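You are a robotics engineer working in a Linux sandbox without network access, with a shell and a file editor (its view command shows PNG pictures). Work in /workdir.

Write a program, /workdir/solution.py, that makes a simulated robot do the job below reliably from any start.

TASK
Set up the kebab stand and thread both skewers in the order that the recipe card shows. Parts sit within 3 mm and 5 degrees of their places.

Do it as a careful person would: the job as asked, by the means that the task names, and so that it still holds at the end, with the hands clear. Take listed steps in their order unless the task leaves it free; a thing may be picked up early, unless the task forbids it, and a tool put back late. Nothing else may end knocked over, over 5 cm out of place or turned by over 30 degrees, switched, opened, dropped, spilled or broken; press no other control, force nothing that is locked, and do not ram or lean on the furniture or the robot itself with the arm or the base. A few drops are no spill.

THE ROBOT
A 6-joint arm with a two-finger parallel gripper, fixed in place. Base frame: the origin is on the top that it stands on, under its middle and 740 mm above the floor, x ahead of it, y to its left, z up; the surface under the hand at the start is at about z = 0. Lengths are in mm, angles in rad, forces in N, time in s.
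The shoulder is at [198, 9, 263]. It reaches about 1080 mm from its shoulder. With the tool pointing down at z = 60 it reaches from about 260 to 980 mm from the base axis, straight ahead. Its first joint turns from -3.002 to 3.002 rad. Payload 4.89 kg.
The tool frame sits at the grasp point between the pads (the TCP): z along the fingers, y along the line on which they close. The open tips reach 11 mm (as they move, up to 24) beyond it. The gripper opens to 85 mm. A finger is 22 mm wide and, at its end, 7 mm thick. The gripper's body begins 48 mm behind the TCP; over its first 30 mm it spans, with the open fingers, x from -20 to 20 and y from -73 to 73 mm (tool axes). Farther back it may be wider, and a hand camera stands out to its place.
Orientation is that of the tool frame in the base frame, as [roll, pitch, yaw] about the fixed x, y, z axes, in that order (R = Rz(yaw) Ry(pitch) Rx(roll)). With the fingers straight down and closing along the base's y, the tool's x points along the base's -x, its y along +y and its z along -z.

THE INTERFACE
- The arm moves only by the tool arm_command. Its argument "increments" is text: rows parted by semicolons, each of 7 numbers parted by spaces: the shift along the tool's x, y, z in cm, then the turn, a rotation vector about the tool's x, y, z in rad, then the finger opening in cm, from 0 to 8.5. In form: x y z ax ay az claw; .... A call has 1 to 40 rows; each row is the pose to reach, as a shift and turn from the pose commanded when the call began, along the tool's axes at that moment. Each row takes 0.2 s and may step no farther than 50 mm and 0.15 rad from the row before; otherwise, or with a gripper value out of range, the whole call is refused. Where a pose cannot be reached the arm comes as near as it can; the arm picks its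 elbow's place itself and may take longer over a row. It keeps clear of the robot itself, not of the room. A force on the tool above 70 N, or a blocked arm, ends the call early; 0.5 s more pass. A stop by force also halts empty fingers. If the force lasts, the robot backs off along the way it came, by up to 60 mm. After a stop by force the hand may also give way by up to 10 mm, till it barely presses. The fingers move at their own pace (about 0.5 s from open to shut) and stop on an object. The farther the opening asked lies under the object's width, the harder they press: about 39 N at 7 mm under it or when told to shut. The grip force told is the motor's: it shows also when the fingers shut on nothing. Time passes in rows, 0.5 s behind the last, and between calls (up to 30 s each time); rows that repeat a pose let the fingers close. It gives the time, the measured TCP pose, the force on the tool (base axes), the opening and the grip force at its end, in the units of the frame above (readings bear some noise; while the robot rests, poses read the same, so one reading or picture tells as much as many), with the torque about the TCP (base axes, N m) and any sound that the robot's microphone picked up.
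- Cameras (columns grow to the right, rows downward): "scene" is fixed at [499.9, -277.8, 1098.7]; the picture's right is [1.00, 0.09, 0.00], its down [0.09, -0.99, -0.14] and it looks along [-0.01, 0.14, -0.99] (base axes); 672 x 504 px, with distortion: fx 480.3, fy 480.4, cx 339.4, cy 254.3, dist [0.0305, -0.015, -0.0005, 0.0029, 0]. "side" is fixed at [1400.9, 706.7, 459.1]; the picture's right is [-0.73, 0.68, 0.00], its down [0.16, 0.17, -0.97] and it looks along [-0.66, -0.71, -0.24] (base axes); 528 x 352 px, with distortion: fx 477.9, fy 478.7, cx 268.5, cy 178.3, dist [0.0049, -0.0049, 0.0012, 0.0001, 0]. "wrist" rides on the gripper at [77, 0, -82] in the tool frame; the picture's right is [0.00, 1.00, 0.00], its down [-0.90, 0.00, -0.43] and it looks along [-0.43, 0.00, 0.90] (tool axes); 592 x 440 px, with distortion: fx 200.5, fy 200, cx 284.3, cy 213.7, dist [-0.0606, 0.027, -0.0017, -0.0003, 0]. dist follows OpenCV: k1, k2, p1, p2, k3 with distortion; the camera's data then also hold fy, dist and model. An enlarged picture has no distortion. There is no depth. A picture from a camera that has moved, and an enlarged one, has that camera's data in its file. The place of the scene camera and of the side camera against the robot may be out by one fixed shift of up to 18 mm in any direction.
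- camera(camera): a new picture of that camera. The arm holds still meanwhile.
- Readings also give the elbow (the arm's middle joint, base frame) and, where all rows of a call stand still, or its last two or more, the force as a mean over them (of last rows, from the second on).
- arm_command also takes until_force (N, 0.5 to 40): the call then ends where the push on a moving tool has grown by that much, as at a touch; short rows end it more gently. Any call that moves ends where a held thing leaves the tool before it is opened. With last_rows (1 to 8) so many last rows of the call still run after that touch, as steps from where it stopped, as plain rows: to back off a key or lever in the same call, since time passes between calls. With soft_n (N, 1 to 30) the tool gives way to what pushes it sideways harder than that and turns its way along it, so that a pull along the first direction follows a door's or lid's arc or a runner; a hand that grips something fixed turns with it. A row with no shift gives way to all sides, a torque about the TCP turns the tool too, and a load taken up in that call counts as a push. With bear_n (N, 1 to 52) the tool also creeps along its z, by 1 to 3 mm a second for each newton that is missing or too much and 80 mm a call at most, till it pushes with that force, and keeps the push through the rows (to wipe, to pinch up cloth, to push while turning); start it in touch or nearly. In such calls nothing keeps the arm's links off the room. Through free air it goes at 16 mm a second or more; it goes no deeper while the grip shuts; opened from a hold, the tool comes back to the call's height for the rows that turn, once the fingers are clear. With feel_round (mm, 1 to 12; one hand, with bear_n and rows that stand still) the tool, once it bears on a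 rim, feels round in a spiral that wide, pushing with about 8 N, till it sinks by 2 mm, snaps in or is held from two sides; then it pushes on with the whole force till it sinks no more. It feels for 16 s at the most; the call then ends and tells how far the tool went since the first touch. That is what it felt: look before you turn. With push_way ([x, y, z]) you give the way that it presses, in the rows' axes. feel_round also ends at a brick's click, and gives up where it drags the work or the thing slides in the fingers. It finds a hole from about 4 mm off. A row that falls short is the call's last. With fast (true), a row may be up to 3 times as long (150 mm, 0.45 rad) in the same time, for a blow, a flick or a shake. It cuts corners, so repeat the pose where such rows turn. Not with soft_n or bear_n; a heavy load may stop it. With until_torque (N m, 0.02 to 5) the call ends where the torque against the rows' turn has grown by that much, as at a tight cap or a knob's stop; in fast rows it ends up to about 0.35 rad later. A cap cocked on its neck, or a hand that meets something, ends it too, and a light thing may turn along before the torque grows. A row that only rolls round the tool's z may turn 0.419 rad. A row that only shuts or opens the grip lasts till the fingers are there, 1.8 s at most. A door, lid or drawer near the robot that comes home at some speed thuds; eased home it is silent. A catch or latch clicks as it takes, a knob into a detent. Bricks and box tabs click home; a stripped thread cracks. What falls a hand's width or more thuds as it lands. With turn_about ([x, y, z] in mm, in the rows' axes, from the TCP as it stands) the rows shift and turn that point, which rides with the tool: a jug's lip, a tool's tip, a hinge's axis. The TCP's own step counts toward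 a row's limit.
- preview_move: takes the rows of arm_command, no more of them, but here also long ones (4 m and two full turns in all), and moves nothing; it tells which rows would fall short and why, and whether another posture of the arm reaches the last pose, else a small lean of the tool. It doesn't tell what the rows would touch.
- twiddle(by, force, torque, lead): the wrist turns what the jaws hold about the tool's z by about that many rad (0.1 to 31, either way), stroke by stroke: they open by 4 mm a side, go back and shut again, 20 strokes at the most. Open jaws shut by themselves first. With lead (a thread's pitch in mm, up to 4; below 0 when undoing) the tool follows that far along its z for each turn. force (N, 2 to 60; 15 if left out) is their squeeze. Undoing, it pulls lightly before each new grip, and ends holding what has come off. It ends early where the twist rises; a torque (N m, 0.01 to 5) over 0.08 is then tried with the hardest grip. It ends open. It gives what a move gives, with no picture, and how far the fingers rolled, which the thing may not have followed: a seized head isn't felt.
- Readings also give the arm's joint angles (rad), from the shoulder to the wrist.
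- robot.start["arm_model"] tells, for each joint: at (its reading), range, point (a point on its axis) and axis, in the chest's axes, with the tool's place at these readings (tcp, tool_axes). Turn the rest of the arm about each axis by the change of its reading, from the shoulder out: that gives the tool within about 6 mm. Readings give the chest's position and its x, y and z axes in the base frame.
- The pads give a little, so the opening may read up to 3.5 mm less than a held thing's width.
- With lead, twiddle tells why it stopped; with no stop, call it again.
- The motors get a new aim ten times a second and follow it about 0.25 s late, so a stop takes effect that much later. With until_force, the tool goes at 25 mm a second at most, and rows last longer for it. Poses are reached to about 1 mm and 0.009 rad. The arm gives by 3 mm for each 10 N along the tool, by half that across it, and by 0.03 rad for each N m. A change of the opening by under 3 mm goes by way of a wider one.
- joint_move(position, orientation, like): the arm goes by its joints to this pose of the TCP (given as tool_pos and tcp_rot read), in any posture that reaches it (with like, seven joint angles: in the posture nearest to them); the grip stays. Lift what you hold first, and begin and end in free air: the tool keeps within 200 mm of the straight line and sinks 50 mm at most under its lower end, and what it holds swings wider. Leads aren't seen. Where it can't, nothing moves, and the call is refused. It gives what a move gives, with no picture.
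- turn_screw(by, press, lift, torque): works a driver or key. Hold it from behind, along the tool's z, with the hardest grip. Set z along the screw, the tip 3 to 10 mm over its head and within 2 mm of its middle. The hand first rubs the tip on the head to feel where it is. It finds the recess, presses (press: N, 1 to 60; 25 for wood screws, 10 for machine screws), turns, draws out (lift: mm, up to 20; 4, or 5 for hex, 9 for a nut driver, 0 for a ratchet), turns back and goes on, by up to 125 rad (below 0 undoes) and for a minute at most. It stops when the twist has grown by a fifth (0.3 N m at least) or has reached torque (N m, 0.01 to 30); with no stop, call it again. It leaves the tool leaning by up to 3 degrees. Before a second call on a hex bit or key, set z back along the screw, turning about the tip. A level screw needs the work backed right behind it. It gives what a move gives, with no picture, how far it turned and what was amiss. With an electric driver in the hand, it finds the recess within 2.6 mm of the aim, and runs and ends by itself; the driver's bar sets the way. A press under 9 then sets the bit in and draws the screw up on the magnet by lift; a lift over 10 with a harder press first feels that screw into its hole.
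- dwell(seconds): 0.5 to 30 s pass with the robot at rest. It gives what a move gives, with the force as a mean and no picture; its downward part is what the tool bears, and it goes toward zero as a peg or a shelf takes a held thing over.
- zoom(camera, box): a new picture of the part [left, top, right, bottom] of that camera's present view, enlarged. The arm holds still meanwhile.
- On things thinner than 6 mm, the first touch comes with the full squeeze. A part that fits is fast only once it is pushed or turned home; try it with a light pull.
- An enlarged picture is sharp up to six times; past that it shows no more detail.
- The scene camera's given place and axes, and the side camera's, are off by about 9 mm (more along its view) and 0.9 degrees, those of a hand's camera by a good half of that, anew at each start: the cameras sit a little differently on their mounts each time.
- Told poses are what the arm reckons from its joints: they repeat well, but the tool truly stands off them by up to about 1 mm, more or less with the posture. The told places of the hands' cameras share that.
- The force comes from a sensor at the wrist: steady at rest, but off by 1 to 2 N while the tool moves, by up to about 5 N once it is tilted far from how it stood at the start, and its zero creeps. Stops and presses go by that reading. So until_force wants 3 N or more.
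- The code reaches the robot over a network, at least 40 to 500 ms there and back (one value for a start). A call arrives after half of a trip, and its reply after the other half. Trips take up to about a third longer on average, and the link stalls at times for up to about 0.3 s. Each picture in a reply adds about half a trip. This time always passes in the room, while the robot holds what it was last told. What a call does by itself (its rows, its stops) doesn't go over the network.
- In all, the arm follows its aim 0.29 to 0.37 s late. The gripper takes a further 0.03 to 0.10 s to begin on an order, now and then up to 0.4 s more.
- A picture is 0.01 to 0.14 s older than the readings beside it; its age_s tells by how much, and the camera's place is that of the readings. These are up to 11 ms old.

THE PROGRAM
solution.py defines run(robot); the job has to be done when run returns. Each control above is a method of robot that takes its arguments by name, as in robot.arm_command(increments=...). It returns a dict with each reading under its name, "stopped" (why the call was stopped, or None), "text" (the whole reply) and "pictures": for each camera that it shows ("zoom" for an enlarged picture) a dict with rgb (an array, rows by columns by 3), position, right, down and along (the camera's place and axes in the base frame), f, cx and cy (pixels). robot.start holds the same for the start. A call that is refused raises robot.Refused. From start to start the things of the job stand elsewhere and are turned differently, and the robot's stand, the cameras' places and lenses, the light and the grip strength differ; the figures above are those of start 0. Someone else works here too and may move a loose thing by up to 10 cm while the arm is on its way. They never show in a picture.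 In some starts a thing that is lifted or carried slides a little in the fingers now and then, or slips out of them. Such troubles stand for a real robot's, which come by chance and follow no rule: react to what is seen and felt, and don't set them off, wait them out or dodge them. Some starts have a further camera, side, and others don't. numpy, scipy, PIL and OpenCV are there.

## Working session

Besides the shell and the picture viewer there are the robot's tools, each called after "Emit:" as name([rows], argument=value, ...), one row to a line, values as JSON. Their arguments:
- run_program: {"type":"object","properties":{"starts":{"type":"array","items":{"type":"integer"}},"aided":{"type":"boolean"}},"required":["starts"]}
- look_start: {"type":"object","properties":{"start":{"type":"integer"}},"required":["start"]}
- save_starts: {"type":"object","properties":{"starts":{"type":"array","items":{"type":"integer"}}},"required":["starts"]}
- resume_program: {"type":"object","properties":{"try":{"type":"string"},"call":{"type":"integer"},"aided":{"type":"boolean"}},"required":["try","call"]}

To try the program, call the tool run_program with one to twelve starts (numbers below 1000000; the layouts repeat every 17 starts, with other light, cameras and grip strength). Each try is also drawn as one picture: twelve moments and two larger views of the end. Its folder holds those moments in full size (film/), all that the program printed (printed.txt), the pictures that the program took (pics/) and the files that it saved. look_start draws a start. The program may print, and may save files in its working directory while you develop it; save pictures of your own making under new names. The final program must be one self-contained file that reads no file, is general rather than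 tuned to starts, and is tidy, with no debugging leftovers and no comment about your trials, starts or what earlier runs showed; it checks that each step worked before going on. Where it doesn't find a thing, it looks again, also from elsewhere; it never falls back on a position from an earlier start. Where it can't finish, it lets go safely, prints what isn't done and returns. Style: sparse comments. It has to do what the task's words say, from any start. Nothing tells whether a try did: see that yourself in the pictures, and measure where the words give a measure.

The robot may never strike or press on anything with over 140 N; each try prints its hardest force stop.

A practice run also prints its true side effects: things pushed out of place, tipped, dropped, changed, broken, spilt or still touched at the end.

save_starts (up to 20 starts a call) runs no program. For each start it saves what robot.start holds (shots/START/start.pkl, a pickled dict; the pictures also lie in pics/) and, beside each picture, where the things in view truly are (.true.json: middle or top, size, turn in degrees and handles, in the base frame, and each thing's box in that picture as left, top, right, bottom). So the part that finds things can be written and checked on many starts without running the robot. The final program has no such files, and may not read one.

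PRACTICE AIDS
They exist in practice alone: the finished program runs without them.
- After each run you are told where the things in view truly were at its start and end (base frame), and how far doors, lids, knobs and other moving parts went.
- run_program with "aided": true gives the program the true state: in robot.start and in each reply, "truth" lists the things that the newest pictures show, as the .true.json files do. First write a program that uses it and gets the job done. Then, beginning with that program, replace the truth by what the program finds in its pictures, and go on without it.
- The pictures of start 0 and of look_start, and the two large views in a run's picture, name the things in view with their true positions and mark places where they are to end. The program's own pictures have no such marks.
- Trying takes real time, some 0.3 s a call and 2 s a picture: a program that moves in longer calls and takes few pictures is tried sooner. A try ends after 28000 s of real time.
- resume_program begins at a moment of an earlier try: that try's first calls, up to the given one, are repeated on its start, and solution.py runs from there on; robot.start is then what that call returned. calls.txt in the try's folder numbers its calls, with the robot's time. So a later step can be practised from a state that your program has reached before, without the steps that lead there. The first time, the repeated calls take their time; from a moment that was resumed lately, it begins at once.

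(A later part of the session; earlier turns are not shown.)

```bash
cd /workdir; cat src/h_eyes.py
```

```text
# ---------------------------------------------------------------- looking

AHEAD, ASIDE = unit(np.array([(-0.2, 0, 1), (0, 0.8, 1)]))
COUNT = {kind: 2 if kind in LEVEL else 1 for kind in PATTERNS}
SURE, GOOD = 30.0, 0.45
EXTENT = {
    'stand': grid((-100, 100), (-50, 50), (0, STAND_TOP)), 'trough': grid((-90, 90), (-29, 29), (0, 17)),
    'holder': grid((-75, 75), (-25, 25), (HOLDER_TOP,)), 'board': grid((-140, 140), (-85, 85), (0,)),
    'card': on_card((-210, 210), (0, 297)), 'skewer': grid((-13, 13), (-13, 13), (0, 60)),
    **{kind: grid((-16, 16), (-16, 16), (-10, 10)) for kind in FOODS},
}


def resting(across, turned=0.002):
    """The doubt of a thing that rests on something level."""
    return across, across, 0.4, 0.003, 0.003, turned


class Eyes:
    """Keeps the list of things up to date from pictures."""

    def __init__(self, robot, arm):
        self.robot, self.arm, self.things = robot, arm, arm.things
        self.correction, self.doubts, self.tables, self.pairs = np.eye(4), {'scene': 35.0, 'wrist': 8.0}, {}, []
        self.wide = View(robot.start['pictures']['wrist'], self.correction, [])
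        self.mount = np.linalg.inv(arm.pose) @ self.wide.told
        scene = camera_pose(robot.start['pictures']['scene'])
        self.middle = scene[:3, 3] - scene[:3, 2] * scene[2, 3] / scene[2, 2]

    def loose(self, kind):
        things = [thing for thing in self.things if thing.kind == kind and thing.seat is None and thing is not self.arm.load]
        return sorted(things, key=lambda thing: thing.doubt)

    @property
    def stand(self):
        return self.loose('stand')[0]

    @property
    def begun(self):
        return any(thing.seat is not None for thing in self.things)

    def picture(self, camera='wrist'):
        if camera == 'scene':
            return View(self.robot.camera(camera=camera)['pictures'][camera], np.eye(4), self.arm.solids())
        return self._view(self.robot.camera(camera=camera), camera, self.arm.solids())

    def _view(self, reply, name, in_the_way):
        view = View(reply['pictures'][name], self.correction, in_the_way)
        self.pairs.append((self.arm.pose, view.told))
        return view

    def close_up(self, thing, margin):
        extent = grid((-13, 13), (-13, 13), (-FOOT, TIP)) if thing.fallen else EXTENT[thing.kind]
        return self.zoom(apply(thing.pose, extent)[:, None] + margin * grid((-1, 1), (-1, 1), (0,)))

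    def zoom(self, points):
        """The part of the hand camera's view that holds these points."""
        pixels = self.wide.project(points.reshape(-1, 3), self.arm.pose @ self.mount @ self.correction)
        low, high = np.clip([pixels.min(0), pixels.max(0)], 0, self.wide.size)
        half = np.clip(((high - low + 8) / self.wide.size).max(), 1 / 6, 1) * self.wide.size / 2
        middle = np.clip((low + high) / 2, half, self.wide.size - half)
        box = [int(round(value)) for value in np.r_[middle - half, middle + half]]
        return self._view(self.robot.zoom(camera='wrist', box=box), 'zoom', hand_solids(self.arm.pose, self.arm.width))

    def in_front(self, thing):
        return [solid for other in self.things if other is not thing and other.kind in WIDTH for solid in other.solids()]

    def go_and_see(self, point, distance, sight=-UP, roll=None):
        """Brings the camera to where it sees the point along about this line of sight."""
        arm = self.arm
        turns = np.array([turn(z=side * DEG) @ turn(y=tilt * DEG) @ turn(z=(spin - side) * DEG) @ DOWN
                          for tilt in (0, 15, 30, 45) for side in range(0, 360 if tilt else 1, 30)
                          for spin in range(0, 360, 20)])
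        lines = turns[:, :3, :3] @ (ASIDE if arm.load and arm.load.kind == 'trough' else AHEAD)
        turns[:, :3, 3] = point - distance * lines - turns[:, :3, :3] @ self.mount[:3, 3]
        q = arm.kin.joints(turns)
        own, room = arm.gauge(arm.opening, arm.load and (arm.load.kind, arm.hold))(q)
        cost = np.arccos(np.clip(lines @ sight, -1, 1)) / 0.15 + way(q, arm.q) / 250
        if roll is not None:
            cost += 6 * np.abs(q[:, 5] - roll)
        usable = np.flatnonzero((own > 20) & (room > 45))
        for k in usable[np.argsort(cost[usable])][:40:13]:
            try:
                return arm.travel(turns[k], effort=150)
            except NoWay:
                continue
        raise NoWay('no place to look from')

    def level(self, place):
        """The height of what a piece at this place lies on."""
        bases = [thing.solids()[0] for thing in self.things if thing.kind in FLAT and thing is not self.arm.load]
        return max([base.top for base in bases if base.distance(np.r_[place[:2], base.top - 1]) < 0], default=0.0)

    def _sightings(self, search, kind, camera):
        view, eye = search.view, search.eye
        for score, pose in search.find(kind, 2200 if camera == 'scene' else 900):
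            if kind in FOODS:
                pose[:3, 3] += (eye - pose[:3, 3]) * self.level(pose[:3, 3]) / (eye[2] - pose[2, 3])
            elif kind != 'skewer' and camera == 'wrist' and score > 0.55:
                step = PATTERNS[kind][0]
                fit = Fit(view, kind, pose, (step, step, 1, 0.01, 0.003, 0.06))
                score, pose = min(score + 0.1, fit.score + 0.25, 1), levelled(fit.pose)
            far = np.linalg.norm(pose[:3, 3] - eye)
            slant = far / (eye[2] - pose[2, 3])
            yield score, Thing(kind, pose, self.doubts[camera] + 0.012 * far * slant + 10 * (slant - 1) + 50 * (1 - score))

    def note(self, view, camera='wrist', keep=None):
        """Adds what a whole view shows to the list of things, and strikes out what has gone."""
        taken = [thing for thing in self.things if thing.seat is not None or thing is self.arm.load]
        view.in_the_way += [solid for thing in taken if thing.kind != 'trough' or thing.seat is None for solid in thing.solids()]
        if camera not in self.tables:
            self.tables[camera] = table_colour(view, self.middle)
        search = Search(view, self.tables[camera])
        for kind in COUNT:
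            unseen = self.loose(kind)
            for score, new in list(self._sightings(search, kind, camera))[:1 if COUNT[kind] == 1 else None]:
                old = min(unseen, key=lambda thing: apart(thing.pose, new.pose)[0], default=None)
                same = old is not None and close(old.pose, new.pose, old.doubt + new.doubt + 4)
                if same:
                    unseen.remove(old)
                if score < 0.65:
                    continue
                if not same and (old is None or COUNT[kind] > 1):
                    self.things.append(new)
                elif new.doubt < (old.doubt if same else SURE):
                    old.pose, old.doubt = new.pose, new.doubt
            for thing in unseen * (camera == 'wrist' and kind in LEVEL):
                around = thing.place + ring(25 + thing.doubt, 0, 8)
                sight = thing.place - search.eye
                if thing is not keep and not thing.fallen and -600 < sight[2] < -np.hypot(*sight[:2]) and view.shows(around, self.in_front(thing)).all():
                    thing.doubt += SURE
            room = COUNT[kind] - sum(thing.kind == kind for thing in taken)
            for rank, thing in enumerate([thing for thing in self.loose(kind) if thing is not keep or keep not in unseen]):
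                if thing is not keep and (rank >= room or thing.doubt > 2.5 * SURE):
                    self.things.remove(thing)
            if kind not in LEVEL and self.loose(kind) and self.loose(kind)[0].doubt < SURE + self.doubts[camera]:
                search.account_for(self.loose(kind)[0])

    def note_fallen(self, middle):
        """Looks from three sides for a skewer that lies or leans about this place."""
        views, middle = [], middle * [1, 1, 0]
        for sight in unit(ring(0.45, -1, 3)):
            try:
                self.go_and_see(middle, 380, sight)
            except NoWay:
                continue
            views.append(self.zoom(middle + ring(150, 20, 8)))
        known = [thing for thing in self.things if thing.doubt < SURE]
        solids = [solid for thing in known for solid in thing.solids()]
        others = [solid for thing in known if thing.kind != 'trough' and thing.kind in WIDTH for solid in thing.solids()]
        fits = [fit_along(views, pose, others) for pose in rod_lines(views, middle, solids)[:8]] if len(views) > 1 else []
        for fit in sorted(fits, key=lambda fit: -fit.evidence):
            free = np.median(room_at(apply(fit.pose, np.outer(np.arange(0, TIP, 8), UP)), solids)) > 5
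            listed = any(thing.kind == 'skewer' and close(fit.pose, thing.pose, 10 + thing.doubt) for thing in known)
            if fit.evidence > 110 and free and not listed:
                return self.things.append(Thing('skewer', fit.pose, 2.0, True))

    def count(self, kind):
        return sum(thing.doubt < SURE for thing in self.loose(kind))

    def search(self, wanted, stops, middle=None):
        """Looks from one place after another until so many things of each kind are known."""
        middle = self.middle if middle is None else middle * [1, 1, 0]
        places, followed = [middle, *(middle + ring(240, 0, 6)[[0, 2, 4, 1, 3, 5]])], []
        for _ in range(stops):
            lacking = [kind for kind, count in wanted.items() if self.count(kind) < count]
            hints = [thing for kind in lacking for thing in self.loose(kind) if thing.doubt >= SURE and thing not in followed]
            if not lacking or not hints + places:
                break
            followed += hints[:1]
            self.arm.opening = self.arm.opening if self.arm.load else 85.0
            place = hints[0].place * [1, 1, 0] if hints else places.pop(0)
            try:
                self.go_and_see(place, 450)
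            except NoWay:
                continue
            self.note(self.picture())
            if self.begun and self.count('skewer') < wanted.get('skewer', 0):
                self.note_fallen(place)

    def find(self, kind, count=1, near=None):
        """Sees to it that so many loose things of this kind are known; gives the surest."""
        self.search({kind: count}, 2, near)
        if self.count(kind) < count:
            self.note(self.picture('scene'), 'scene')
            self.search({kind: count}, 10, near)
        if len(self.loose(kind)) < count:
            raise Trouble(f'a {kind} is nowhere to be seen')
        return self.loose(kind)[0]

    def survey(self):
        arm = self.arm
        self.note(View(self.robot.start['pictures']['scene'], np.eye(4), arm.solids()), 'scene')
        self.middle = np.median([thing.place * [1, 1, 0] for thing in self.things] or [self.middle], 0)
        arm.slide(shift(z=max(380 - arm.pose[2, 3], 1)) @ arm.pose, 35)
        for roll in (-1.5, 0.3):
            self.go_and_see(self.middle, 480, roll=roll)
            self.note(self.picture())
        self.find('card')
        self.calibrate()
        self.align()
        self.search(COUNT, 6)

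    def align(self):
        """Takes out the level offset between the told places of the tool and of its camera."""
        rows = np.vstack([np.hstack([tool[:3, :3], np.eye(3, 2)]) for tool, _ in self.pairs])
        gaps = np.concatenate([(camera - tool)[:3, 3] for tool, camera in self.pairs])
        self.arm.offset[:2] = np.linalg.lstsq(rows, gaps, rcond=None)[0][3:]

    def calibrate(self):
        """Finds how the hand camera truly sits, from views of the stand from all sides and from close above."""
        groups, views = [], []
        for k in range(10):
            stand = self.find('stand')
            sight = unit(np.array([0.5 * np.cos(2.4 * k), 0.5 * np.sin(2.4 * k), -1]))
            self.go_and_see(stand.place, (330, 260)[k % 2], sight, (2.3, 0.8, -0.8, -2.3)[k % 4])
            fit = Fit(self.close_up(stand, 20), 'stand', stand.pose, (10, 10, 6, 0.015, 0.015, 0.04), self.in_front(stand))
            if k % 2 == 0 or fit.score < 0.6:
                views.append(self.picture())
                self.note(views[-1])
            groups += [[fit]] * int(fit.score > 0.6)
            if len(groups) >= 4 and self._adopt(groups[-4:]):
                break
        else:
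            raise Trouble('the hand camera could not be gauged on the stand')
        self.doubts['wrist'] = 0.0
        for view in views:
            view.pose = view.told @ self.correction
            self.note(view)
        for _ in range(2):
            rolled = list(self._rolled_fits())
            if rolled and self._adopt(groups[-4:] + [rolled]):
                return
            self.regain_stand()
            groups = []

    def _adopt(self, groups):
        correction, pose, miss = hand_eye(groups)
        if miss < 1.2:
            self.correction, self.stand.pose, self.stand.doubt = correction, levelled(pose, pose[2, 3]), 1.0
        return miss < 1.2

    def _rolled_fits(self):
        """Fits of the stand from close above, between which only the last joint turns."""
        arm, stand = self.arm, self.stand
        poses = np.array([shift(*stand.place + 80 * UP) @ DOWN @ turn(z=spin * DEG) for spin in range(0, 360, 10)])
        q = arm.kin.joints(poses)
        own, room = arm.gauge(arm.opening)(q)
        usable = np.flatnonzero((own > 20) & (room > 15))
        for roll in (-2.1, 0, 2.1) if len(usable) else ():
            try:
                arm.travel(poses[usable[np.abs(q[usable, 5] - roll).argmin()]], effort=150)
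            except NoWay:
                continue
            fit = Fit(self.close_up(stand, 5), 'stand', stand.pose, (2, 2, 2, 0.005, 0.005, 0.01), self.in_front(stand))
            if fit.score > 0.6:
                yield fit

    def read_card(self):
        """The kinds of food in the order of the steps that show them."""
        for side in (0, 0.5, -0.5):
            card = self.find('card')
            face = card.pose @ CARD_FACE
            self.go_and_see(apply(face, [(0, 140, 0)])[0], 420, unit(side * face[:3, 0] - face[:3, 2] - 0.7 * UP))
            view = self.close_up(card, 25)
            fit = Fit(view, 'card', card.pose, (12, 12, 1, 0.01, 0.002, 0.05))
            badge = np.arange(-12, 13)
            badges = [apply(fit.pose, on_card(badge - 76 + 133.3 * (k % 3), badge + 257 - 86.7 * (k // 3))) for k in range(9)]
            colours = sample(view.colour, view.project(np.array(badges))) - self.tables['wrist']
            amounts = np.array([likeness(colours, kind).sum(1) for kind in FOODS])
            kinds, steps = linear_sum_assignment(amounts, maximize=True)
            if fit.score > GOOD and amounts[kinds, steps].min() > 35:
                card.pose, card.doubt = fit.pose, 4.0
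                return [list(FOODS)[k] for k in np.argsort(steps)]
            self.note(self.picture())
        raise Trouble('the card could not be read')

    def proves(self, fit, kind):
        coloured = kind == 'skewer' or has_colour(fit.view, self.tables['wrist'], kind, fit.pose) > 0.4
        return fit.score > (0.75 if not coloured else 0.6 if kind == 'trough' else GOOD)

    def inspect(self, thing, across):
        """Measures a loose thing from close by; tells whether it is there."""
        kind, pose = thing.kind, thing.pose
        view, others = self.close_up(thing, 10 + 2 * across), self.in_front(thing)
        if kind in FOODS:
            fit = fit_piece(view, kind, pose, resting(across), others, shift(*thing.place))
        elif thing.fallen:
            fit = Fit(view, kind, pose, resting(across, across / 100), others, shift(*apply(pose, [50 * UP])[0]))
        else:
            fit = fit_about(view, kind, pose, resting(across, across / 100), others, pose)
            if kind == 'trough' and fit.score < 0.7:
                askew = fit_askew(view, pose, max(across, 4), others)
                fit = askew if askew.score > fit.score + 0.03 else fit
        if not self.proves(fit, kind):
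            return False
        thing.pose, thing.doubt = fit.pose @ turn(np.pi * (kind in FOODS and fit.pose[2, 2] < 0)), 2.0
        for double in self.loose(kind):
            if double is not thing and close(double.pose, thing.pose, 26):
                self.things.remove(double)
        return True

    def inspect_load(self):
        """Measures how the held thing sits in the fingers; tells whether it is there."""
        arm, thing = self.arm, self.arm.load
        view, pivot = self.close_up(thing, 12), arm.pose.copy()
        if thing.kind in FOODS:
            pivot[:3, 3] = thing.place
            fit = fit_piece(view, thing.kind, thing.pose, (3, 0.7, 3, 0.03, 0.04, 0.03), (), pivot)
        else:
            fits = [fit_about(view, thing.kind, thing.pose, (1.5 * k, 0.5, 1.5 * k, 0.004, 0.02 * k, 0.005), (), pivot)
                    for k in (1, 5)]
            fit = fits[int(fits[1].score > fits[0].score + 0.1)]
        if fit.score > GOOD:
            arm.hold, thing.pose = np.linalg.inv(arm.pose) @ fit.pose, fit.pose
        return fit.score > GOOD

    def inspect_stand(self, across=1.5):
        """Measures the stand anew; tells whether it is there."""
        stand = self.stand
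        view = self.close_up(stand, 5 + 2 * across)
        fit = Fit(view, 'stand', levelled(stand.pose), resting(across, across / 150), self.in_front(stand))
        if fit.score > GOOD:
            stand.pose, stand.doubt = fit.pose, 1.0
            for thing in self.things:
                if thing.seat is not None:
                    thing.pose = stand.pose @ thing.seat
        return fit.score > GOOD

    def regain_stand(self):
        for distance in (300, 400, 400):
            self.go_and_see(self.find('stand').place, distance)
            self.note(self.picture())
            if self.inspect_stand(5):
                return
            self.stand.doubt += SURE * (distance > 300)
        raise Trouble('the stand is not to be seen')

    def sits(self, thing):
        """Tells whether the thing is in its seat, if need be by looking from both sides."""
        for side in (0, 1, -1):
            if side:
                self.go_and_see(thing.place, 300, self.stand.pose[:3, :3] @ unit(np.array([0, side, -1.0])))
            others = [solid for other in self.things if other.kind in WIDTH and other is not thing
                      and other.place[2] > thing.place[2] for solid in other.solids()]
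            fit = Fit(self.close_up(thing, 12), thing.kind, thing.pose, (1.5, 1.5, 1, 0.02, 0.02, 0.01), others)
            if self.proves(fit, thing.kind) and close(fit.pose, thing.pose, 4, 6 * DEG):
                return True
        return False
```

```bash
cd /workdir; cat tmp/t45.py; echo ------; cat plantest2.py; echo -----; cat dev_log.py; cat ed.py
```

```text
import sys; sys.path.insert(0,'/workdir')
from vdev import *
from tools import start
from devlib import layout
rob=Stub(); rob.start=start(10); job=Job(rob); arm=job.arm; arm.things+=layout(g,10)
q=np.vstack([np.linspace(a,b,8) for a,b in zip(OVER_MAST,OVER_MAST[1:])])
for load in (None,('skewer',holds('skewer')[0][1]),('skewer',[h for c,h in holds('skewer')][12]),('trough',holds('trough')[0][1])):
    own,room=arm.gauge(85 if not load else 5,load)(q); print(own.round().astype(int).tolist(),room.min())
print(arm.kin.forward(OVER_MAST)[0][:,:3,3])
t=job.eyes.loose('trough')[0]; rows=[]
for name,W,op,hs in (('side',58,72,[(shift(x,0,4+11*np.sin(abs(tl)*DEG))@DOWN@turn(y=tl*DEG),x,tl) for x in range(-75,76,15) for tl in range(-72,73,6)]),
                  ('end',3,18,[(shift(0,88.5,0)@shift(x,0,7+11*np.sin(abs(tl)*DEG))@DOWN@turn(y=tl*DEG),x,tl) for x in (-10,0,10) for tl in range(-72,73,6)])):
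    for H,x,tl in hs:
        for spin in ((0,180) if name=='side' else (90,270)):
          for fl in (0,1):
            P=t.pose@turn(z=spin*DEG)@H@turn(z=np.pi*fl)@shift(z=-finger_reach(W))
            q=arm.kin.joints(np.array([shift(z=z)@P for z in (0,35,70)])); own,room=[v.min() for v in arm.gauge(op,skip=[t])(q)]
            if own>-15 and room>0: rows.append((name,-own,'%s x %d tilt %d spin %d/%d own %.0f room %.0f q %s'%(name,x,tl,spin,fl,own,room,q[0])))
for name in ('side','end'):
    for r in sorted(r for r in rows if r[0]==name)[:10]: print(r[2])
------
# offline: whole job through the planner on true layouts
from vdev import *
from tools import start
from devlib import layout
import sys
def sim(i,noise=0):
    rob=Stub(); rob.start=start(i); job=Job(rob); arm=job.arm; rng=np.random.default_rng(i)
    arm.things+=layout(g,i); t0=time.time(); out=[]
    def jump(p):
        path=arm.route(arm.q,arm.kin.joints(p)[0],1500); arm.pose=p; arm.q=arm.kin.joints(p)[0]; return len(path)
    arm.pose=shift(z=100)@arm.pose; arm.q=arm.kin.joints(arm.pose)[0]
    for seat in seats(FOODS):
        try:
            st,t=min([(choose_grip(arm,t,job.goal(seat),seat.rise),t) for t in job.eyes.loose(seat.kind)],key=lambda a:a[0].cost)
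            if st.pose is None: raise NoWay('no room')
            arm.width=arm.opening=st.opening; n=jump(shift(z=HOVER)@st.pose); q1=arm.q[0]
            arm.load,arm.hold=t,np.linalg.inv(st.pose)@t.pose; arm.width=WIDTH[t.kind]
            if t.kind in FOODS: arm.hold=shift(*rng.normal(size=3)*[1,0,1.5])@arm.hold@turn(*rng.normal(size=3)*.03)
            en=stance(arm,t.kind,job.goal(seat),arm.hold,seat.rise)
            if en.pose is None: raise NoWay('no room to set')
            m=jump(shift(z=seat.rise)@en.pose)
            out.append('%s c%.0f t%.0f%s%s'%(t.kind[:2],st.cost,180-lean(st.pose)/DEG,'' if max(n,m)<=4 else ' rrt',' FAR' if q1<-2.4 else ''))
        except Trouble as x: out.append('%s **%s**'%(seat.kind[:2],x))
        arm.load=None; t.seat=seat.pose; t.pose=job.eyes.stand.pose@seat.pose
    print(i,'|'.join(out),'%.0fs'%(time.time()-t0),flush=True)
if __name__=='__main__':
    for i in [int(a) for a in sys.argv[1:]] or range(17): sim(i)
-----


import pickle, time, sys, traceback
KIND={'iron kebab stand':'stand','drip trough':'trough','steel skewer':'skewer','baby potato':'potato','shallot chunk':'shallot','zucchini round':'zucchini','cherry tomato':'tomato','skewer holder':'holder','kebab recipe card':'card','white prep board':'board'}
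np.set_printoptions(precision=1,suppress=True,linewidth=200)
DROP=[]
STOP=99
class Tap:
    def __init__(s,robot): s.robot=robot; s.start=robot.start; s.log=[]; s.truth=[]; s.n=0; s.Refused=robot.Refused
    def __getattr__(s,name):
        f=getattr(s.robot,name)
        def call(**k):
            rows=k.get('increments','').split(';')
            if name=='arm_command' and JOB.arm.load and JOB.arm.load.kind in DROP and sys._getframe(2).f_code.co_name=='travel' and len(rows)>5:
                DROP.remove(JOB.arm.load.kind); rng=np.random.default_rng(int(s.start['pictures']['wrist']['rgb'].sum())+s.n); j=int(rng.integers(1,len(rows)+1))
                last=rows[j-1].split(); f(increments=';'.join(rows[:j]+[' '.join(last[:6]+['%.2f'%min(8.5,WIDTH[JOB.arm.load.kind]/10+2)])]*3))
                r=f(increments='0 0 0 0 0 0 %s;0 0 0 0 0 0 %s'%(last[6],last[6])); s.n+=2; r['stopped']='DEV: the held thing left'; JOB.arm.width=r['gripper_width']; r['grip_force']=0
                print('   dev drop',JOB.arm.load.kind,'row',j,'of',len(rows),'at',np.array(r['tool_pos'])); return r
            r=f(**k); s.n+=1
            if r.get('truth'): s.truth=r['truth']
            if r.get('stopped') and not ('left' in r['stopped'] and not JOB.arm.load): (trace if 'as much as' in r['stopped'] else print)('   #%d stop:'%s.n,r['stopped'][:70],r.get('gripper_width'),r.get('grip_force'),r.get('contact_force'))
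            if name=='preview_move' and 'short' in r['text']: print('   preview:',r['text'][:120])
            for l in r.get('text','').split('\n'):
                if 'heard' in l: print('   #%d'%s.n,l)
            if name in('camera','zoom'):
                a=JOB.arm; p=dict(list(r['pictures'].values())[0]); p['rgb']=cv2.imencode('.png',p['rgb'][...,::-1])[1]
                s.log.append(dict(n=s.n,label=sys._getframe(2+(sys._getframe(2).f_code.co_name=='close_up')).f_code.co_name,camera=k['camera'],pic=p,truth=r.get('truth'),pose=a.pose.copy(),q=a.q.copy(),width=a.width,load=a.load and a.load.kind,hold=None if a.hold is None else a.hold.copy(),things=[(t.kind,t.pose.copy(),t.doubt,t.seat) for t in a.things],C=JOB.eyes.correction.copy(),tables=dict(JOB.eyes.tables)))
            return r
        return call
LAST=[]
_print=print
def trace(*a,**k):
    with open('trace.txt','a') as f: _print(*a,file=f)
def print(*a,**k): _print(*a,**k); trace(*a)
def _wrap_fit():
    global fit_piece, fit_about
    init=Fit.__init__; fp=fit_piece
    def i2(s,*a,**k): init(s,*a,**k); LAST.append((s,a[1],a[2]))
    def f2(*a):
        f=fp(*a); LAST.append((f,a[1],a[2])); return f
    fa=fit_about
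    def f3(*a):
        f=fa(*a); prev=[l for l in LAST if getattr(l[0],'about',0)]; f.about=1
        LAST.append(prev[0] if prev and f.score<=prev[0][0].score+0.1 else (f,a[1],a[2])); return f
    Fit.__init__=i2; fit_piece=f2; fit_about=f3
_wrap_fit()
def _err(kind,pose):
    kind=kind.replace('fallen','skewer')
    c=[(np.array(t['centre'],float)-(pose@[0,0,{'stand':18,'trough':8.5,'skewer':50.5}.get(kind,0),1])[:3],t['tilt']) for t in TAP.truth if KIND[t['name']]==kind]
    return 'err %s tilt %s'%min(c,key=lambda e:np.linalg.norm(e[0])) if c else ''
def _trace(name):
    m=getattr(Eyes,name)
    def w(s,*a,**k):
        del LAST[:]; r=m(s,*a,**k); f,kind,p0=LAST[-1]; del LAST[:]
        if TAP.log: TAP.log[-1]['fit']=(kind,p0.copy(),f.pose.copy(),f.score)
        (print if not r or f.score<0.55 or lean(f.pose)>(8 if name!='inspect' else 35)*DEG or np.linalg.norm((f.pose-p0)[:3,3])>(4 if name!='inspect' else 15) else trace)(' #%d %s %s %s %.2f/%d moved %s lean %.0f %s'%(TAP.n,name,kind,'ok' if r else 'FAIL',f.score,f.count,(f.pose-p0)[:3,3],lean(f.pose)/DEG,_err(kind,f.pose)),'grip %.1f %.1fN'%(s.arm.width,s.arm.squeeze) if name=='inspect_load' else '')
        return r
    setattr(Eyes,name,w)
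for _n in('inspect','inspect_load','inspect_stand','sits'): _trace(_n)
_rc=Eyes.read_card
def _rc2(s):
    print('cal',step_between(np.eye(4),s.correction)*[1,1,1,57,57,57]) if 0 else trace('#%d things:'%TAP.n,' '.join('%s/%d'%(t.kind[:2],t.doubt) for t in s.things),'C',step_between(np.eye(4),s.correction)*[1,1,1,57,57,57]); r=_rc(s); (trace if r==list(FOODS) else print)(r); return r
Eyes.read_card=_rc2
_fill=Job.fill
def _fill2(s,seat):
    if 11-len(s.open)>=STOP: raise Trouble('dev stop')
    return _fill(s,seat)
Job.fill=_fill2
_ff=fit_along
def fit_along(views,pose,others):
    f=_ff(views,pose,others); del LAST[:]
    trace(' #%d fallen %d views %.2f/%d lean %.0f z %.0f %s'%(TAP.n,len(views),f.score,f.count,lean(f.pose)/DEG,f.pose[2,3],_err('skewer',f.pose))); return f
_nf=Eyes.note_fallen
def _nf2(s,m):
    TAP.log[-1]['middle']=m.copy(); n=len(s.things); _nf(s,m); t=s.things[-1]
    print(' #%d note_fallen'%TAP.n,'lean %.0f z %.0f %s'%(lean(t.pose)/DEG,t.place[2],_err('skewer',t.pose)) if len(s.things)>n else 'nothing')
    if STOP==2.5: raise KeyboardInterrupt
Eyes.note_fallen=_nf2
_ji=Job.__init__
def _ji2(s,robot):
    global JOB; JOB=s; _ji(s,robot)
Job.__init__=_ji2
_run=run
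def run(robot):
    global TAP; TAP=Tap(robot); t0=time.time()
    try: _run(TAP)
    except KeyboardInterrupt: pass
    except Exception: traceback.print_exc(file=sys.stdout)
    finally:
        pickle.dump(TAP.log,open('log.pkl','wb')); print('real %d calls %d'%(time.time()-t0,TAP.n))
def sub(f,a,b):
    f='/workdir/src/'+[n for n in __import__('os').listdir('/workdir/src') if n.startswith(f+'_')][0]
    s=open(f).read(); assert s.count(a)==1,(f,s.count(a),a); open(f,'w').write(s.replace(a,b))
def cut(f,a,b,new=''):
    f='/workdir/src/'+[n for n in __import__('os').listdir('/workdir/src') if n.startswith(f+'_')][0]
    s=open(f).read(); assert s.count(a)==1,(a,s.count(a)); i=s.index(a); j=s.index(b,i+1); open(f,'w').write(s[:i]+new+s[j:])
```

```bash
cd /workdir; cmp solution.py old/solution_final_033.py && echo same
```

```text
same
```

Emit:
run_program(starts=[100,101,102,103,104,105])

```text
start 100: the program ran to its end; ended at 404 s after 237 calls; force stops 0; side effects: none; picture: runs/036_start100/film.png
truly, at the start (base frame, mm): iron kebab stand middle [288.0, 510.0, 18.0], turned -90.0 degrees; drip trough middle [362.0, 72.0, 9.0], turned 171.0 degrees; steel skewer middle [120.0, 205.0, 77.0], turned -99.0 degrees; baby potato middle [106.0, 428.0, 14.0], turned 175.0 degrees; shallot chunk middle [91.0, 818.0, 12.0], turned -48.0 degrees; zucchini round middle [379.0, 666.0, 20.0], turned 83.0 degrees; cherry tomato middle [291.0, 844.0, 14.0], turned -11.0 degrees; steel skewer middle [199.0, 193.0, 77.0], turned -99.0 degrees; baby potato middle [217.0, 830.0, 14.0], turned 18.0 degrees; shallot chunk middle [131.0, 584.0, 12.0], turned -32.0 degrees; zucchini round middle [382.0, 579.0, 10.0], turned -124.0 degrees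; cherry tomato middle [400.0, 430.0, 14.0], turned -24.0 degrees; skewer holder middle [159.0, 199.0, 13.0], turned -99.0 degrees; kebab recipe card middle [555.0, 522.0, 133.0], turned -89.0 degrees
truly, at the end (base frame, mm): iron kebab stand middle [288.0, 510.0, 18.0], turned -90.0 degrees; drip trough middle [287.0, 510.0, 21.0], turned -89.0 degrees; steel skewer middle [288.0, 559.0, 87.0], turned -28.0 degrees; baby potato middle [290.0, 460.0, 53.0], turned 148.0 degrees; shallot chunk middle [288.0, 560.0, 79.0], turned -69.0 degrees; zucchini round middle [287.0, 559.0, 101.0], turned 85.0 degrees; cherry tomato middle [288.0, 559.0, 125.0], turned -21.0 degrees; steel skewer middle [289.0, 460.0, 87.0], turned 2.0 degrees; baby potato middle [288.0, 559.0, 53.0], turned 1.0 degrees; shallot chunk middle [289.0, 461.0, 79.0], turned -52.0 degrees; zucchini round middle [289.0, 460.0, 101.0], turned -124.0 degrees; cherry tomato middle [289.0, 460.0, 125.0], turned -9.0 degrees; white prep board middle [290.0, 720.0, 5.0], turned -90.0 degrees; kebab recipe card middle [555.0, 522.0, 133.0], turned -89.0 degrees

start 101: the program ran to its end; ended at 504 s after 235 calls; force stops 0; side effects: none; picture: runs/036_start101/film.png
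truly, at the start (base frame, mm): iron kebab stand middle [492.0, -188.0, 18.0], turned -73.0 degrees; drip trough middle [320.0, -190.0, 9.0], turned -119.0 degrees; steel skewer middle [194.0, -181.0, 77.0], turned 152.0 degrees; baby potato middle [641.0, -149.0, 24.0], turned 33.0 degrees; shallot chunk middle [834.0, -167.0, 12.0], turned 174.0 degrees; zucchini round middle [829.0, -257.0, 10.0], turned -68.0 degrees; cherry tomato middle [539.0, -359.0, 14.0], turned -52.0 degrees; steel skewer middle [156.0, -251.0, 77.0], turned 152.0 degrees; baby potato middle [751.0, -297.0, 24.0], turned -61.0 degrees; shallot chunk middle [744.0, -461.0, 12.0], turned 163.0 degrees; zucchini round middle [739.0, -547.0, 10.0], turned -44.0 degrees; cherry tomato middle [870.0, -315.0, 14.0], turned 176.0 degrees; kebab recipe card middle [458.0, -548.0, 133.0], turned -178.0 degrees; skewer holder middle [175.0, -216.0, 13.0], turned 152.0 degrees
truly, at the end (base frame, mm): iron kebab stand middle [519.0, -106.0, 18.0], turned -74.0 degrees; drip trough middle [519.0, -106.0, 21.0], turned -74.0 degrees; steel skewer middle [505.0, -58.0, 87.0], turned 37.0 degrees; baby potato middle [533.0, -154.0, 53.0], turned 30.0 degrees; shallot chunk middle [504.0, -57.0, 79.0], turned 157.0 degrees; zucchini round middle [533.0, -154.0, 101.0], turned -102.0 degrees; cherry tomato middle [532.0, -153.0, 125.0], turned -38.0 degrees; steel skewer middle [533.0, -154.0, 87.0], turned 68.0 degrees; baby potato middle [505.0, -57.0, 53.0], turned -67.0 degrees; shallot chunk middle [532.0, -153.0, 79.0], turned 155.0 degrees; zucchini round middle [504.0, -58.0, 101.0], turned -121.0 degrees; cherry tomato middle [505.0, -58.0, 125.0], turned -146.0 degrees; white prep board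 middle [699.0, -261.0, 5.0], turned -178.0 degrees; skewer holder middle [175.0, -216.0, 13.0], turned 152.0 degrees

start 102: the program ran to its end; ended at 410 s after 231 calls; force stops 0; side effects: none; picture: runs/036_start102/film.png
truly, at the start (base frame, mm): iron kebab stand middle [378.0, -369.0, 18.0], turned -180.0 degrees; drip trough middle [419.0, -119.0, 9.0], turned 148.0 degrees; steel skewer middle [211.0, -201.0, 77.0], turned 162.0 degrees; baby potato middle [491.0, -268.0, 14.0], turned -2.0 degrees; shallot chunk middle [829.0, -252.0, 12.0], turned 125.0 degrees; zucchini round middle [772.0, -512.0, 10.0], turned 134.0 degrees; cherry tomato middle [549.0, -146.0, 14.0], turned -85.0 degrees; steel skewer middle [186.0, -277.0, 77.0], turned 162.0 degrees; baby potato middle [713.0, -134.0, 17.0], turned -60.0 degrees; shallot chunk middle [573.0, -32.0, 12.0], turned -95.0 degrees; zucchini round middle [556.0, -292.0, 10.0], turned 19.0 degrees; cherry tomato middle [831.0, -178.0, 14.0], turned -179.0 degrees; skewer holder middle [199.0, -239.0, 13.0], turned 162.0 degrees; white prep board middle [670.0, -290.0, 5.0], turned 180.0 degrees; kebab recipe card middle [500.0, -552.0, 133.0], turned -179.0 degrees
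truly, at the end (base frame, mm): iron kebab stand middle [378.0, -369.0, 18.0], turned -180.0 degrees; drip trough middle [379.0, -369.0, 21.0], turned -180.0 degrees; steel skewer middle [429.0, -369.0, 87.0], turned -59.0 degrees; baby potato middle [328.0, -369.0, 53.0], turned -20.0 degrees; shallot chunk middle [429.0, -368.0, 79.0], turned 85.0 degrees; zucchini round middle [429.0, -369.0, 101.0], turned 53.0 degrees; cherry tomato middle [329.0, -369.0, 125.0], turned -123.0 degrees; steel skewer middle [328.0, -369.0, 87.0], turned 175.0 degrees; baby potato middle [429.0, -368.0, 53.0], turned -96.0 degrees; shallot chunk middle [328.0, -369.0, 79.0], turned -156.0 degrees; zucchini round middle [329.0, -369.0, 101.0], turned 9.0 degrees; cherry tomato middle [428.0, -369.0, 125.0], turned 149.0 degrees; kebab recipe card middle [500.0, -552.0, 133.0], turned -179.0 degrees; white prep board middle [670.0, -290.0, 5.0], turned 180.0 degrees; skewer holder middle [199.0, -239.0, 13.0], turned 162.0 degrees
trough: it slipped from the fingers

start 103: the program ran to its end; ended at 402 s after 222 calls; force stops 0; side effects: none; picture: runs/036_start103/film.png
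truly, at the start (base frame, mm): iron kebab stand middle [338.0, -308.0, 18.0], turned -91.0 degrees; drip trough middle [218.0, -257.0, 9.0], turned -106.0 degrees; steel skewer middle [98.0, -374.0, 77.0], turned -168.0 degrees; baby potato middle [727.0, -106.0, 14.0], turned 36.0 degrees; shallot chunk middle [762.0, -412.0, 12.0], turned 123.0 degrees; zucchini round middle [687.0, -417.0, 20.0], turned -16.0 degrees; cherry tomato middle [438.0, -397.0, 14.0], turned 170.0 degrees; steel skewer middle [115.0, -452.0, 77.0], turned -168.0 degrees; baby potato middle [611.0, -411.0, 24.0], turned 16.0 degrees; shallot chunk middle [637.0, -266.0, 22.0], turned 125.0 degrees; zucchini round middle [460.0, -169.0, 10.0], turned 6.0 degrees; cherry tomato middle [539.0, -236.0, 24.0], turned 88.0 degrees; kebab recipe card middle [414.0, -577.0, 133.0], turned -180.0 degrees; skewer holder middle [107.0, -413.0, 13.0], turned -168.0 degrees
truly, at the end (base frame, mm): iron kebab stand middle [338.0, -308.0, 18.0], turned -91.0 degrees; drip trough middle [338.0, -309.0, 21.0], turned -91.0 degrees; steel skewer middle [339.0, -258.0, 87.0], turned 122.0 degrees; baby potato middle [339.0, -259.0, 53.0], turned 4.0 degrees; shallot chunk middle [338.0, -258.0, 79.0], turned 87.0 degrees; zucchini round middle [339.0, -259.0, 101.0], turned -59.0 degrees; cherry tomato middle [338.0, -358.0, 125.0], turned 165.0 degrees; steel skewer middle [338.0, -358.0, 87.0], turned -128.0 degrees; baby potato middle [337.0, -358.0, 53.0], turned 12.0 degrees; shallot chunk middle [337.0, -357.0, 79.0], turned 101.0 degrees; zucchini round middle [338.0, -358.0, 101.0], turned -25.0 degrees; cherry tomato middle [338.0, -259.0, 125.0], turned 66.0 degrees; kebab recipe card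 middle [414.0, -577.0, 133.0], turned -180.0 degrees; skewer holder middle [107.0, -413.0, 13.0], turned -168.0 degrees; white prep board middle [611.0, -288.0, 5.0], turned -177.0 degrees

start 104: the program ran to its end; ended at 455 s after 257 calls; force stops 0; side effects: none; picture: runs/036_start104/film.png
truly, at the start (base frame, mm): iron kebab stand middle [473.0, -275.0, 18.0], turned 1.0 degrees; drip trough middle [244.0, -347.0, 9.0], turned 105.0 degrees; steel skewer middle [180.0, -118.0, 77.0], turned -154.0 degrees; baby potato middle [583.0, -381.0, 14.0], turned 89.0 degrees; shallot chunk middle [647.0, -387.0, 22.0], turned -27.0 degrees; zucchini round middle [737.0, -462.0, 10.0], turned -157.0 degrees; cherry tomato middle [867.0, -257.0, 14.0], turned 13.0 degrees; steel skewer middle [215.0, -190.0, 77.0], turned -154.0 degrees; baby potato middle [388.0, -398.0, 14.0], turned -120.0 degrees; shallot chunk middle [574.0, -142.0, 12.0], turned -140.0 degrees; zucchini round middle [315.0, -131.0, 10.0], turned 26.0 degrees; cherry tomato middle [408.0, -126.0, 14.0], turned 178.0 degrees; kebab recipe card middle [475.0, -566.0, 133.0], turned 177.0 degrees; skewer holder middle [198.0, -154.0, 13.0], turned -154.0 degrees
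truly, at the end (base frame, mm): iron kebab stand middle [473.0, -275.0, 18.0], turned 1.0 degrees; drip trough middle [473.0, -275.0, 21.0], turned -179.0 degrees; steel skewer middle [523.0, -274.0, 87.0], turned -83.0 degrees; baby potato middle [524.0, -274.0, 53.0], turned 111.0 degrees; shallot chunk middle [524.0, -274.0, 79.0], turned -27.0 degrees; zucchini round middle [523.0, -274.0, 101.0], turned 173.0 degrees; cherry tomato middle [523.0, -274.0, 125.0], turned 34.0 degrees; steel skewer middle [423.0, -275.0, 87.0], turned 85.0 degrees; baby potato middle [424.0, -274.0, 53.0], turned -105.0 degrees; shallot chunk middle [423.0, -275.0, 79.0], turned -166.0 degrees; zucchini round middle [423.0, -275.0, 101.0], turned 117.0 degrees; cherry tomato middle [423.0, -275.0, 125.0], turned 159.0 degrees; white prep board middle [720.0, -290.0, 5.0], turned 180.0 degrees; kebab recipe card middle [475.0, -566.0, 133.0], turned 177.0 degrees; skewer holder middle [198.0, -154.0, 13.0], turned -154.0 degrees

start 105: the program ran to its end; ended at 409 s after 219 calls; force stops 0; side effects: none; picture: runs/036_start105/film.png
truly, at the start (base frame, mm): iron kebab stand middle [345.0, -308.0, 18.0], turned -47.0 degrees; drip trough middle [321.0, -105.0, 9.0], turned -144.0 degrees; steel skewer middle [261.0, 47.0, 77.0], turned 164.0 degrees; baby potato middle [532.0, -288.0, 14.0], turned -8.0 degrees; shallot chunk middle [400.0, -171.0, 12.0], turned 148.0 degrees; zucchini round middle [797.0, -346.0, 10.0], turned 149.0 degrees; cherry tomato middle [597.0, -540.0, 24.0], turned 66.0 degrees; steel skewer middle [239.0, -30.0, 77.0], turned 164.0 degrees; baby potato middle [741.0, -305.0, 14.0], turned -160.0 degrees; shallot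 chunk middle [425.0, -432.0, 12.0], turned 23.0 degrees; zucchini round middle [479.0, -85.0, 10.0], turned -121.0 degrees; cherry tomato middle [553.0, -633.0, 14.0], turned -152.0 degrees; kebab recipe card middle [310.0, -559.0, 133.0], turned 135.0 degrees; white prep board middle [587.0, -431.0, 5.0], turned 135.0 degrees
truly, at the end (base frame, mm): iron kebab stand middle [345.0, -308.0, 18.0], turned -47.0 degrees; drip trough middle [345.0, -308.0, 21.0], turned 133.0 degrees; steel skewer middle [311.0, -272.0, 87.0], turned -161.0 degrees; baby potato middle [380.0, -344.0, 53.0], turned -20.0 degrees; shallot chunk middle [379.0, -344.0, 79.0], turned 125.0 degrees; zucchini round middle [311.0, -271.0, 101.0], turned 95.0 degrees; cherry tomato middle [311.0, -272.0, 125.0], turned 66.0 degrees; steel skewer middle [380.0, -344.0, 87.0], turned -123.0 degrees; baby potato middle [311.0, -271.0, 53.0], turned -125.0 degrees; shallot chunk middle [311.0, -272.0, 79.0], turned 21.0 degrees; zucchini round middle [380.0, -344.0, 101.0], turned -145.0 degrees; cherry tomato middle [379.0, -344.0, 125.0], turned 165.0 degrees; kebab recipe card middle [310.0, -559.0, 133.0], turned 135.0 degrees; skewer holder middle [250.0, 9.0, 13.0], turned 164.0 degrees; white prep board middle [587.0, -431.0, 5.0], turned 135.0 degrees
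```

```bash
cd /workdir; ls shots/10 shots/10/pics shots/27/pics; python tmp/t45.py; cat src/e_view.py
```

```text
shots/10:
pics
start.pkl

shots/10/pics:
000_scene.json
000_scene.png
000_scene.true.json
000_side.json
000_side.png
000_side.true.json
000_wrist.json
000_wrist.png
000_wrist.true.json

shots/27/pics:
000_scene.json
000_scene.png
000_scene.true.json
000_side.json
000_side.png
000_side.true.json
000_wrist.json
000_wrist.png
000_wrist.true.json
[4, -5, 8, 32, 60, 86, 102, -100, -100, -100, -100, -100, -100, -100, -100, -100, -100, -100, 95, 78, 63, 49, 37, 27, 27, 14, 11, 11, 11, 15, 26, 34, 34, 34, 34, 34, 34, 34, 34, 34] 76.69809805918806
[4, -5, 8, 32, 60, 86, 102, -100, -100, -100, -100, -100, -100, -100, -100, -100, -100, -100, 95, 78, 63, 49, 37, 27, 27, 14, 11, 11, 11, 15, 26, 34, 34, 34, 34, 34, 34, 34, 34, 34] 60.61099152155214
[4, -5, 8, 32, 60, 86, 102, -100, -100, -100, -100, -100, -100, -100, -100, -100, -100, -100, 95, 78, 63, 49, 37, 27, 27, 14, 11, 11, 11, 15, 26, 34, 34, 34, 34, 34, 34, 34, 34, 34] 80.9641630638273
[4, -5, 8, 32, 60, 86, 102, -100, -100, -100, -100, -100, -100, -100, -100, -100, -100, -100, 95, 78, 63, 49, 37, 27, 27, 14, 11, 11, 11, 15, 26, 34, 34, 34, 34, 34, 34, 34, 34, 34] 24.202669718260722
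[[ 221.56 -381.29  660.33]
 [ 186.84 -253.77 1099.44]
 [-140.73 -200.46 1099.44]
 [-311.65 -251.76 1062.52]
 [-484.62 -303.67  581.02]
 [-387.17 -292.1   328.21]]
end x 0 tilt -54 spin 270/1 own 17 room 4 q [-1.72  0.61  2.23  2.13  2.25 -0.63]
end x 10 tilt -48 spin 270/1 own 13 room 7 q [-1.73  0.56  2.27  2.23  2.2  -0.71]
end x -10 tilt -54 spin 270/1 own 13 room 7 q [-1.73  0.6   2.26  2.16  2.27 -0.65]
end x 0 tilt -48 spin 270/1 own 10 room 7 q [-1.75  0.56  2.29  2.26  2.21 -0.73]
end x -10 tilt -48 spin 270/1 own 7 room 7 q [-1.77  0.55  2.32  2.29  2.22 -0.75]
end x 10 tilt -42 spin 270/1 own 6 room 7 q [-1.77  0.51  2.33  2.36  2.14 -0.8 ]
end x 0 tilt -42 spin 270/1 own 2 room 7 q [-1.79  0.51  2.36  2.39  2.15 -0.82]
end x -10 tilt 60 spin 90/0 own 1 room 7 q [-1.87  0.81  1.82  1.92  2.42 -0.72]
end x -10 tilt -42 spin 270/1 own -2 room 7 q [-1.81  0.5   2.38  2.42  2.16 -0.84]
end x 10 tilt -36 spin 270/0 own -3 room 5 q [-1.81  0.47  2.39  2.48  2.08  2.25]


# ---------------------------------------------------------------- pictures

def camera_pose(picture):
    pose = shift(*picture['position'])
    axes = np.column_stack([picture['right'], picture['down'], picture['along']])
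    pose[:3, :3] = Rotation.from_matrix(axes).as_matrix()
    return pose


def sample(image, pixels):
    flat = pixels.reshape(-1, 2).astype(np.float32)
    flat = np.resize(flat, (len(flat) // 1000 + 1, 1000, 2))
    values = cv2.remap(image, flat, None, cv2.INTER_LINEAR, borderMode=cv2.BORDER_REPLICATE)
    return values.reshape(-1, *image.shape[2:])[:pixels.size // 2].reshape(*pixels.shape[:-1], *image.shape[2:])


class View:
    """A picture without distortion, as log green, log red/green and log blue/green."""

    def __init__(self, picture, correction, in_the_way):
        rgb = np.asarray(picture['rgb'], np.float32)
        self.f, self.centre = picture['f'], np.array([picture['cx'], picture['cy']])
        self.size = np.array(rgb.shape[1::-1])
        self.covered = np.ones(rgb.shape[:2], np.float32)
        if 'dist' in picture:
            lens = np.array([[self.f, 0, picture['cx']], [0, picture['fy'], picture['cy']], [0, 0, 1]])
            ideal = np.array([[self.f, 0, picture['cx']], [0, self.f, picture['cy']], [0, 0, 1]])
            maps = cv2.initUndistortRectifyMap(lens, np.array(picture['dist'], float), None, ideal,
                                               rgb.shape[1::-1], cv2.CV_32FC1)
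            rgb = cv2.remap(rgb, *maps, cv2.INTER_LINEAR, borderMode=cv2.BORDER_REPLICATE)
            self.covered = cv2.remap(self.covered, *maps, cv2.INTER_NEAREST)
        self.covered[[0, 1, -2, -1]] = self.covered[:, [0, 1, -2, -1]] = 0
        red, green, blue = np.log(cv2.GaussianBlur(rgb, (0, 0), 0.8) + 6).transpose(2, 0, 1)
        self.colour = np.dstack([green, red - green, blue - green])
        self.told = camera_pose(picture)
        self.pose = self.told @ correction
        self.in_the_way = in_the_way

    def project(self, points, pose=None):
        pose = self.pose if pose is None else pose
        local = (np.asarray(points, float) - pose[:3, 3]) @ pose[:3, :3]
        return self.centre + self.f * local[..., :2] / np.maximum(local[..., 2:], 1.0)

    def shows(self, points, solids=()):
        shown = sample(self.covered, self.project(points)) > 0.99
        for solid in [*self.in_the_way, *solids]:
            shown &= ~solid.hides(points, self.pose[:3, 3])
        return shown
```

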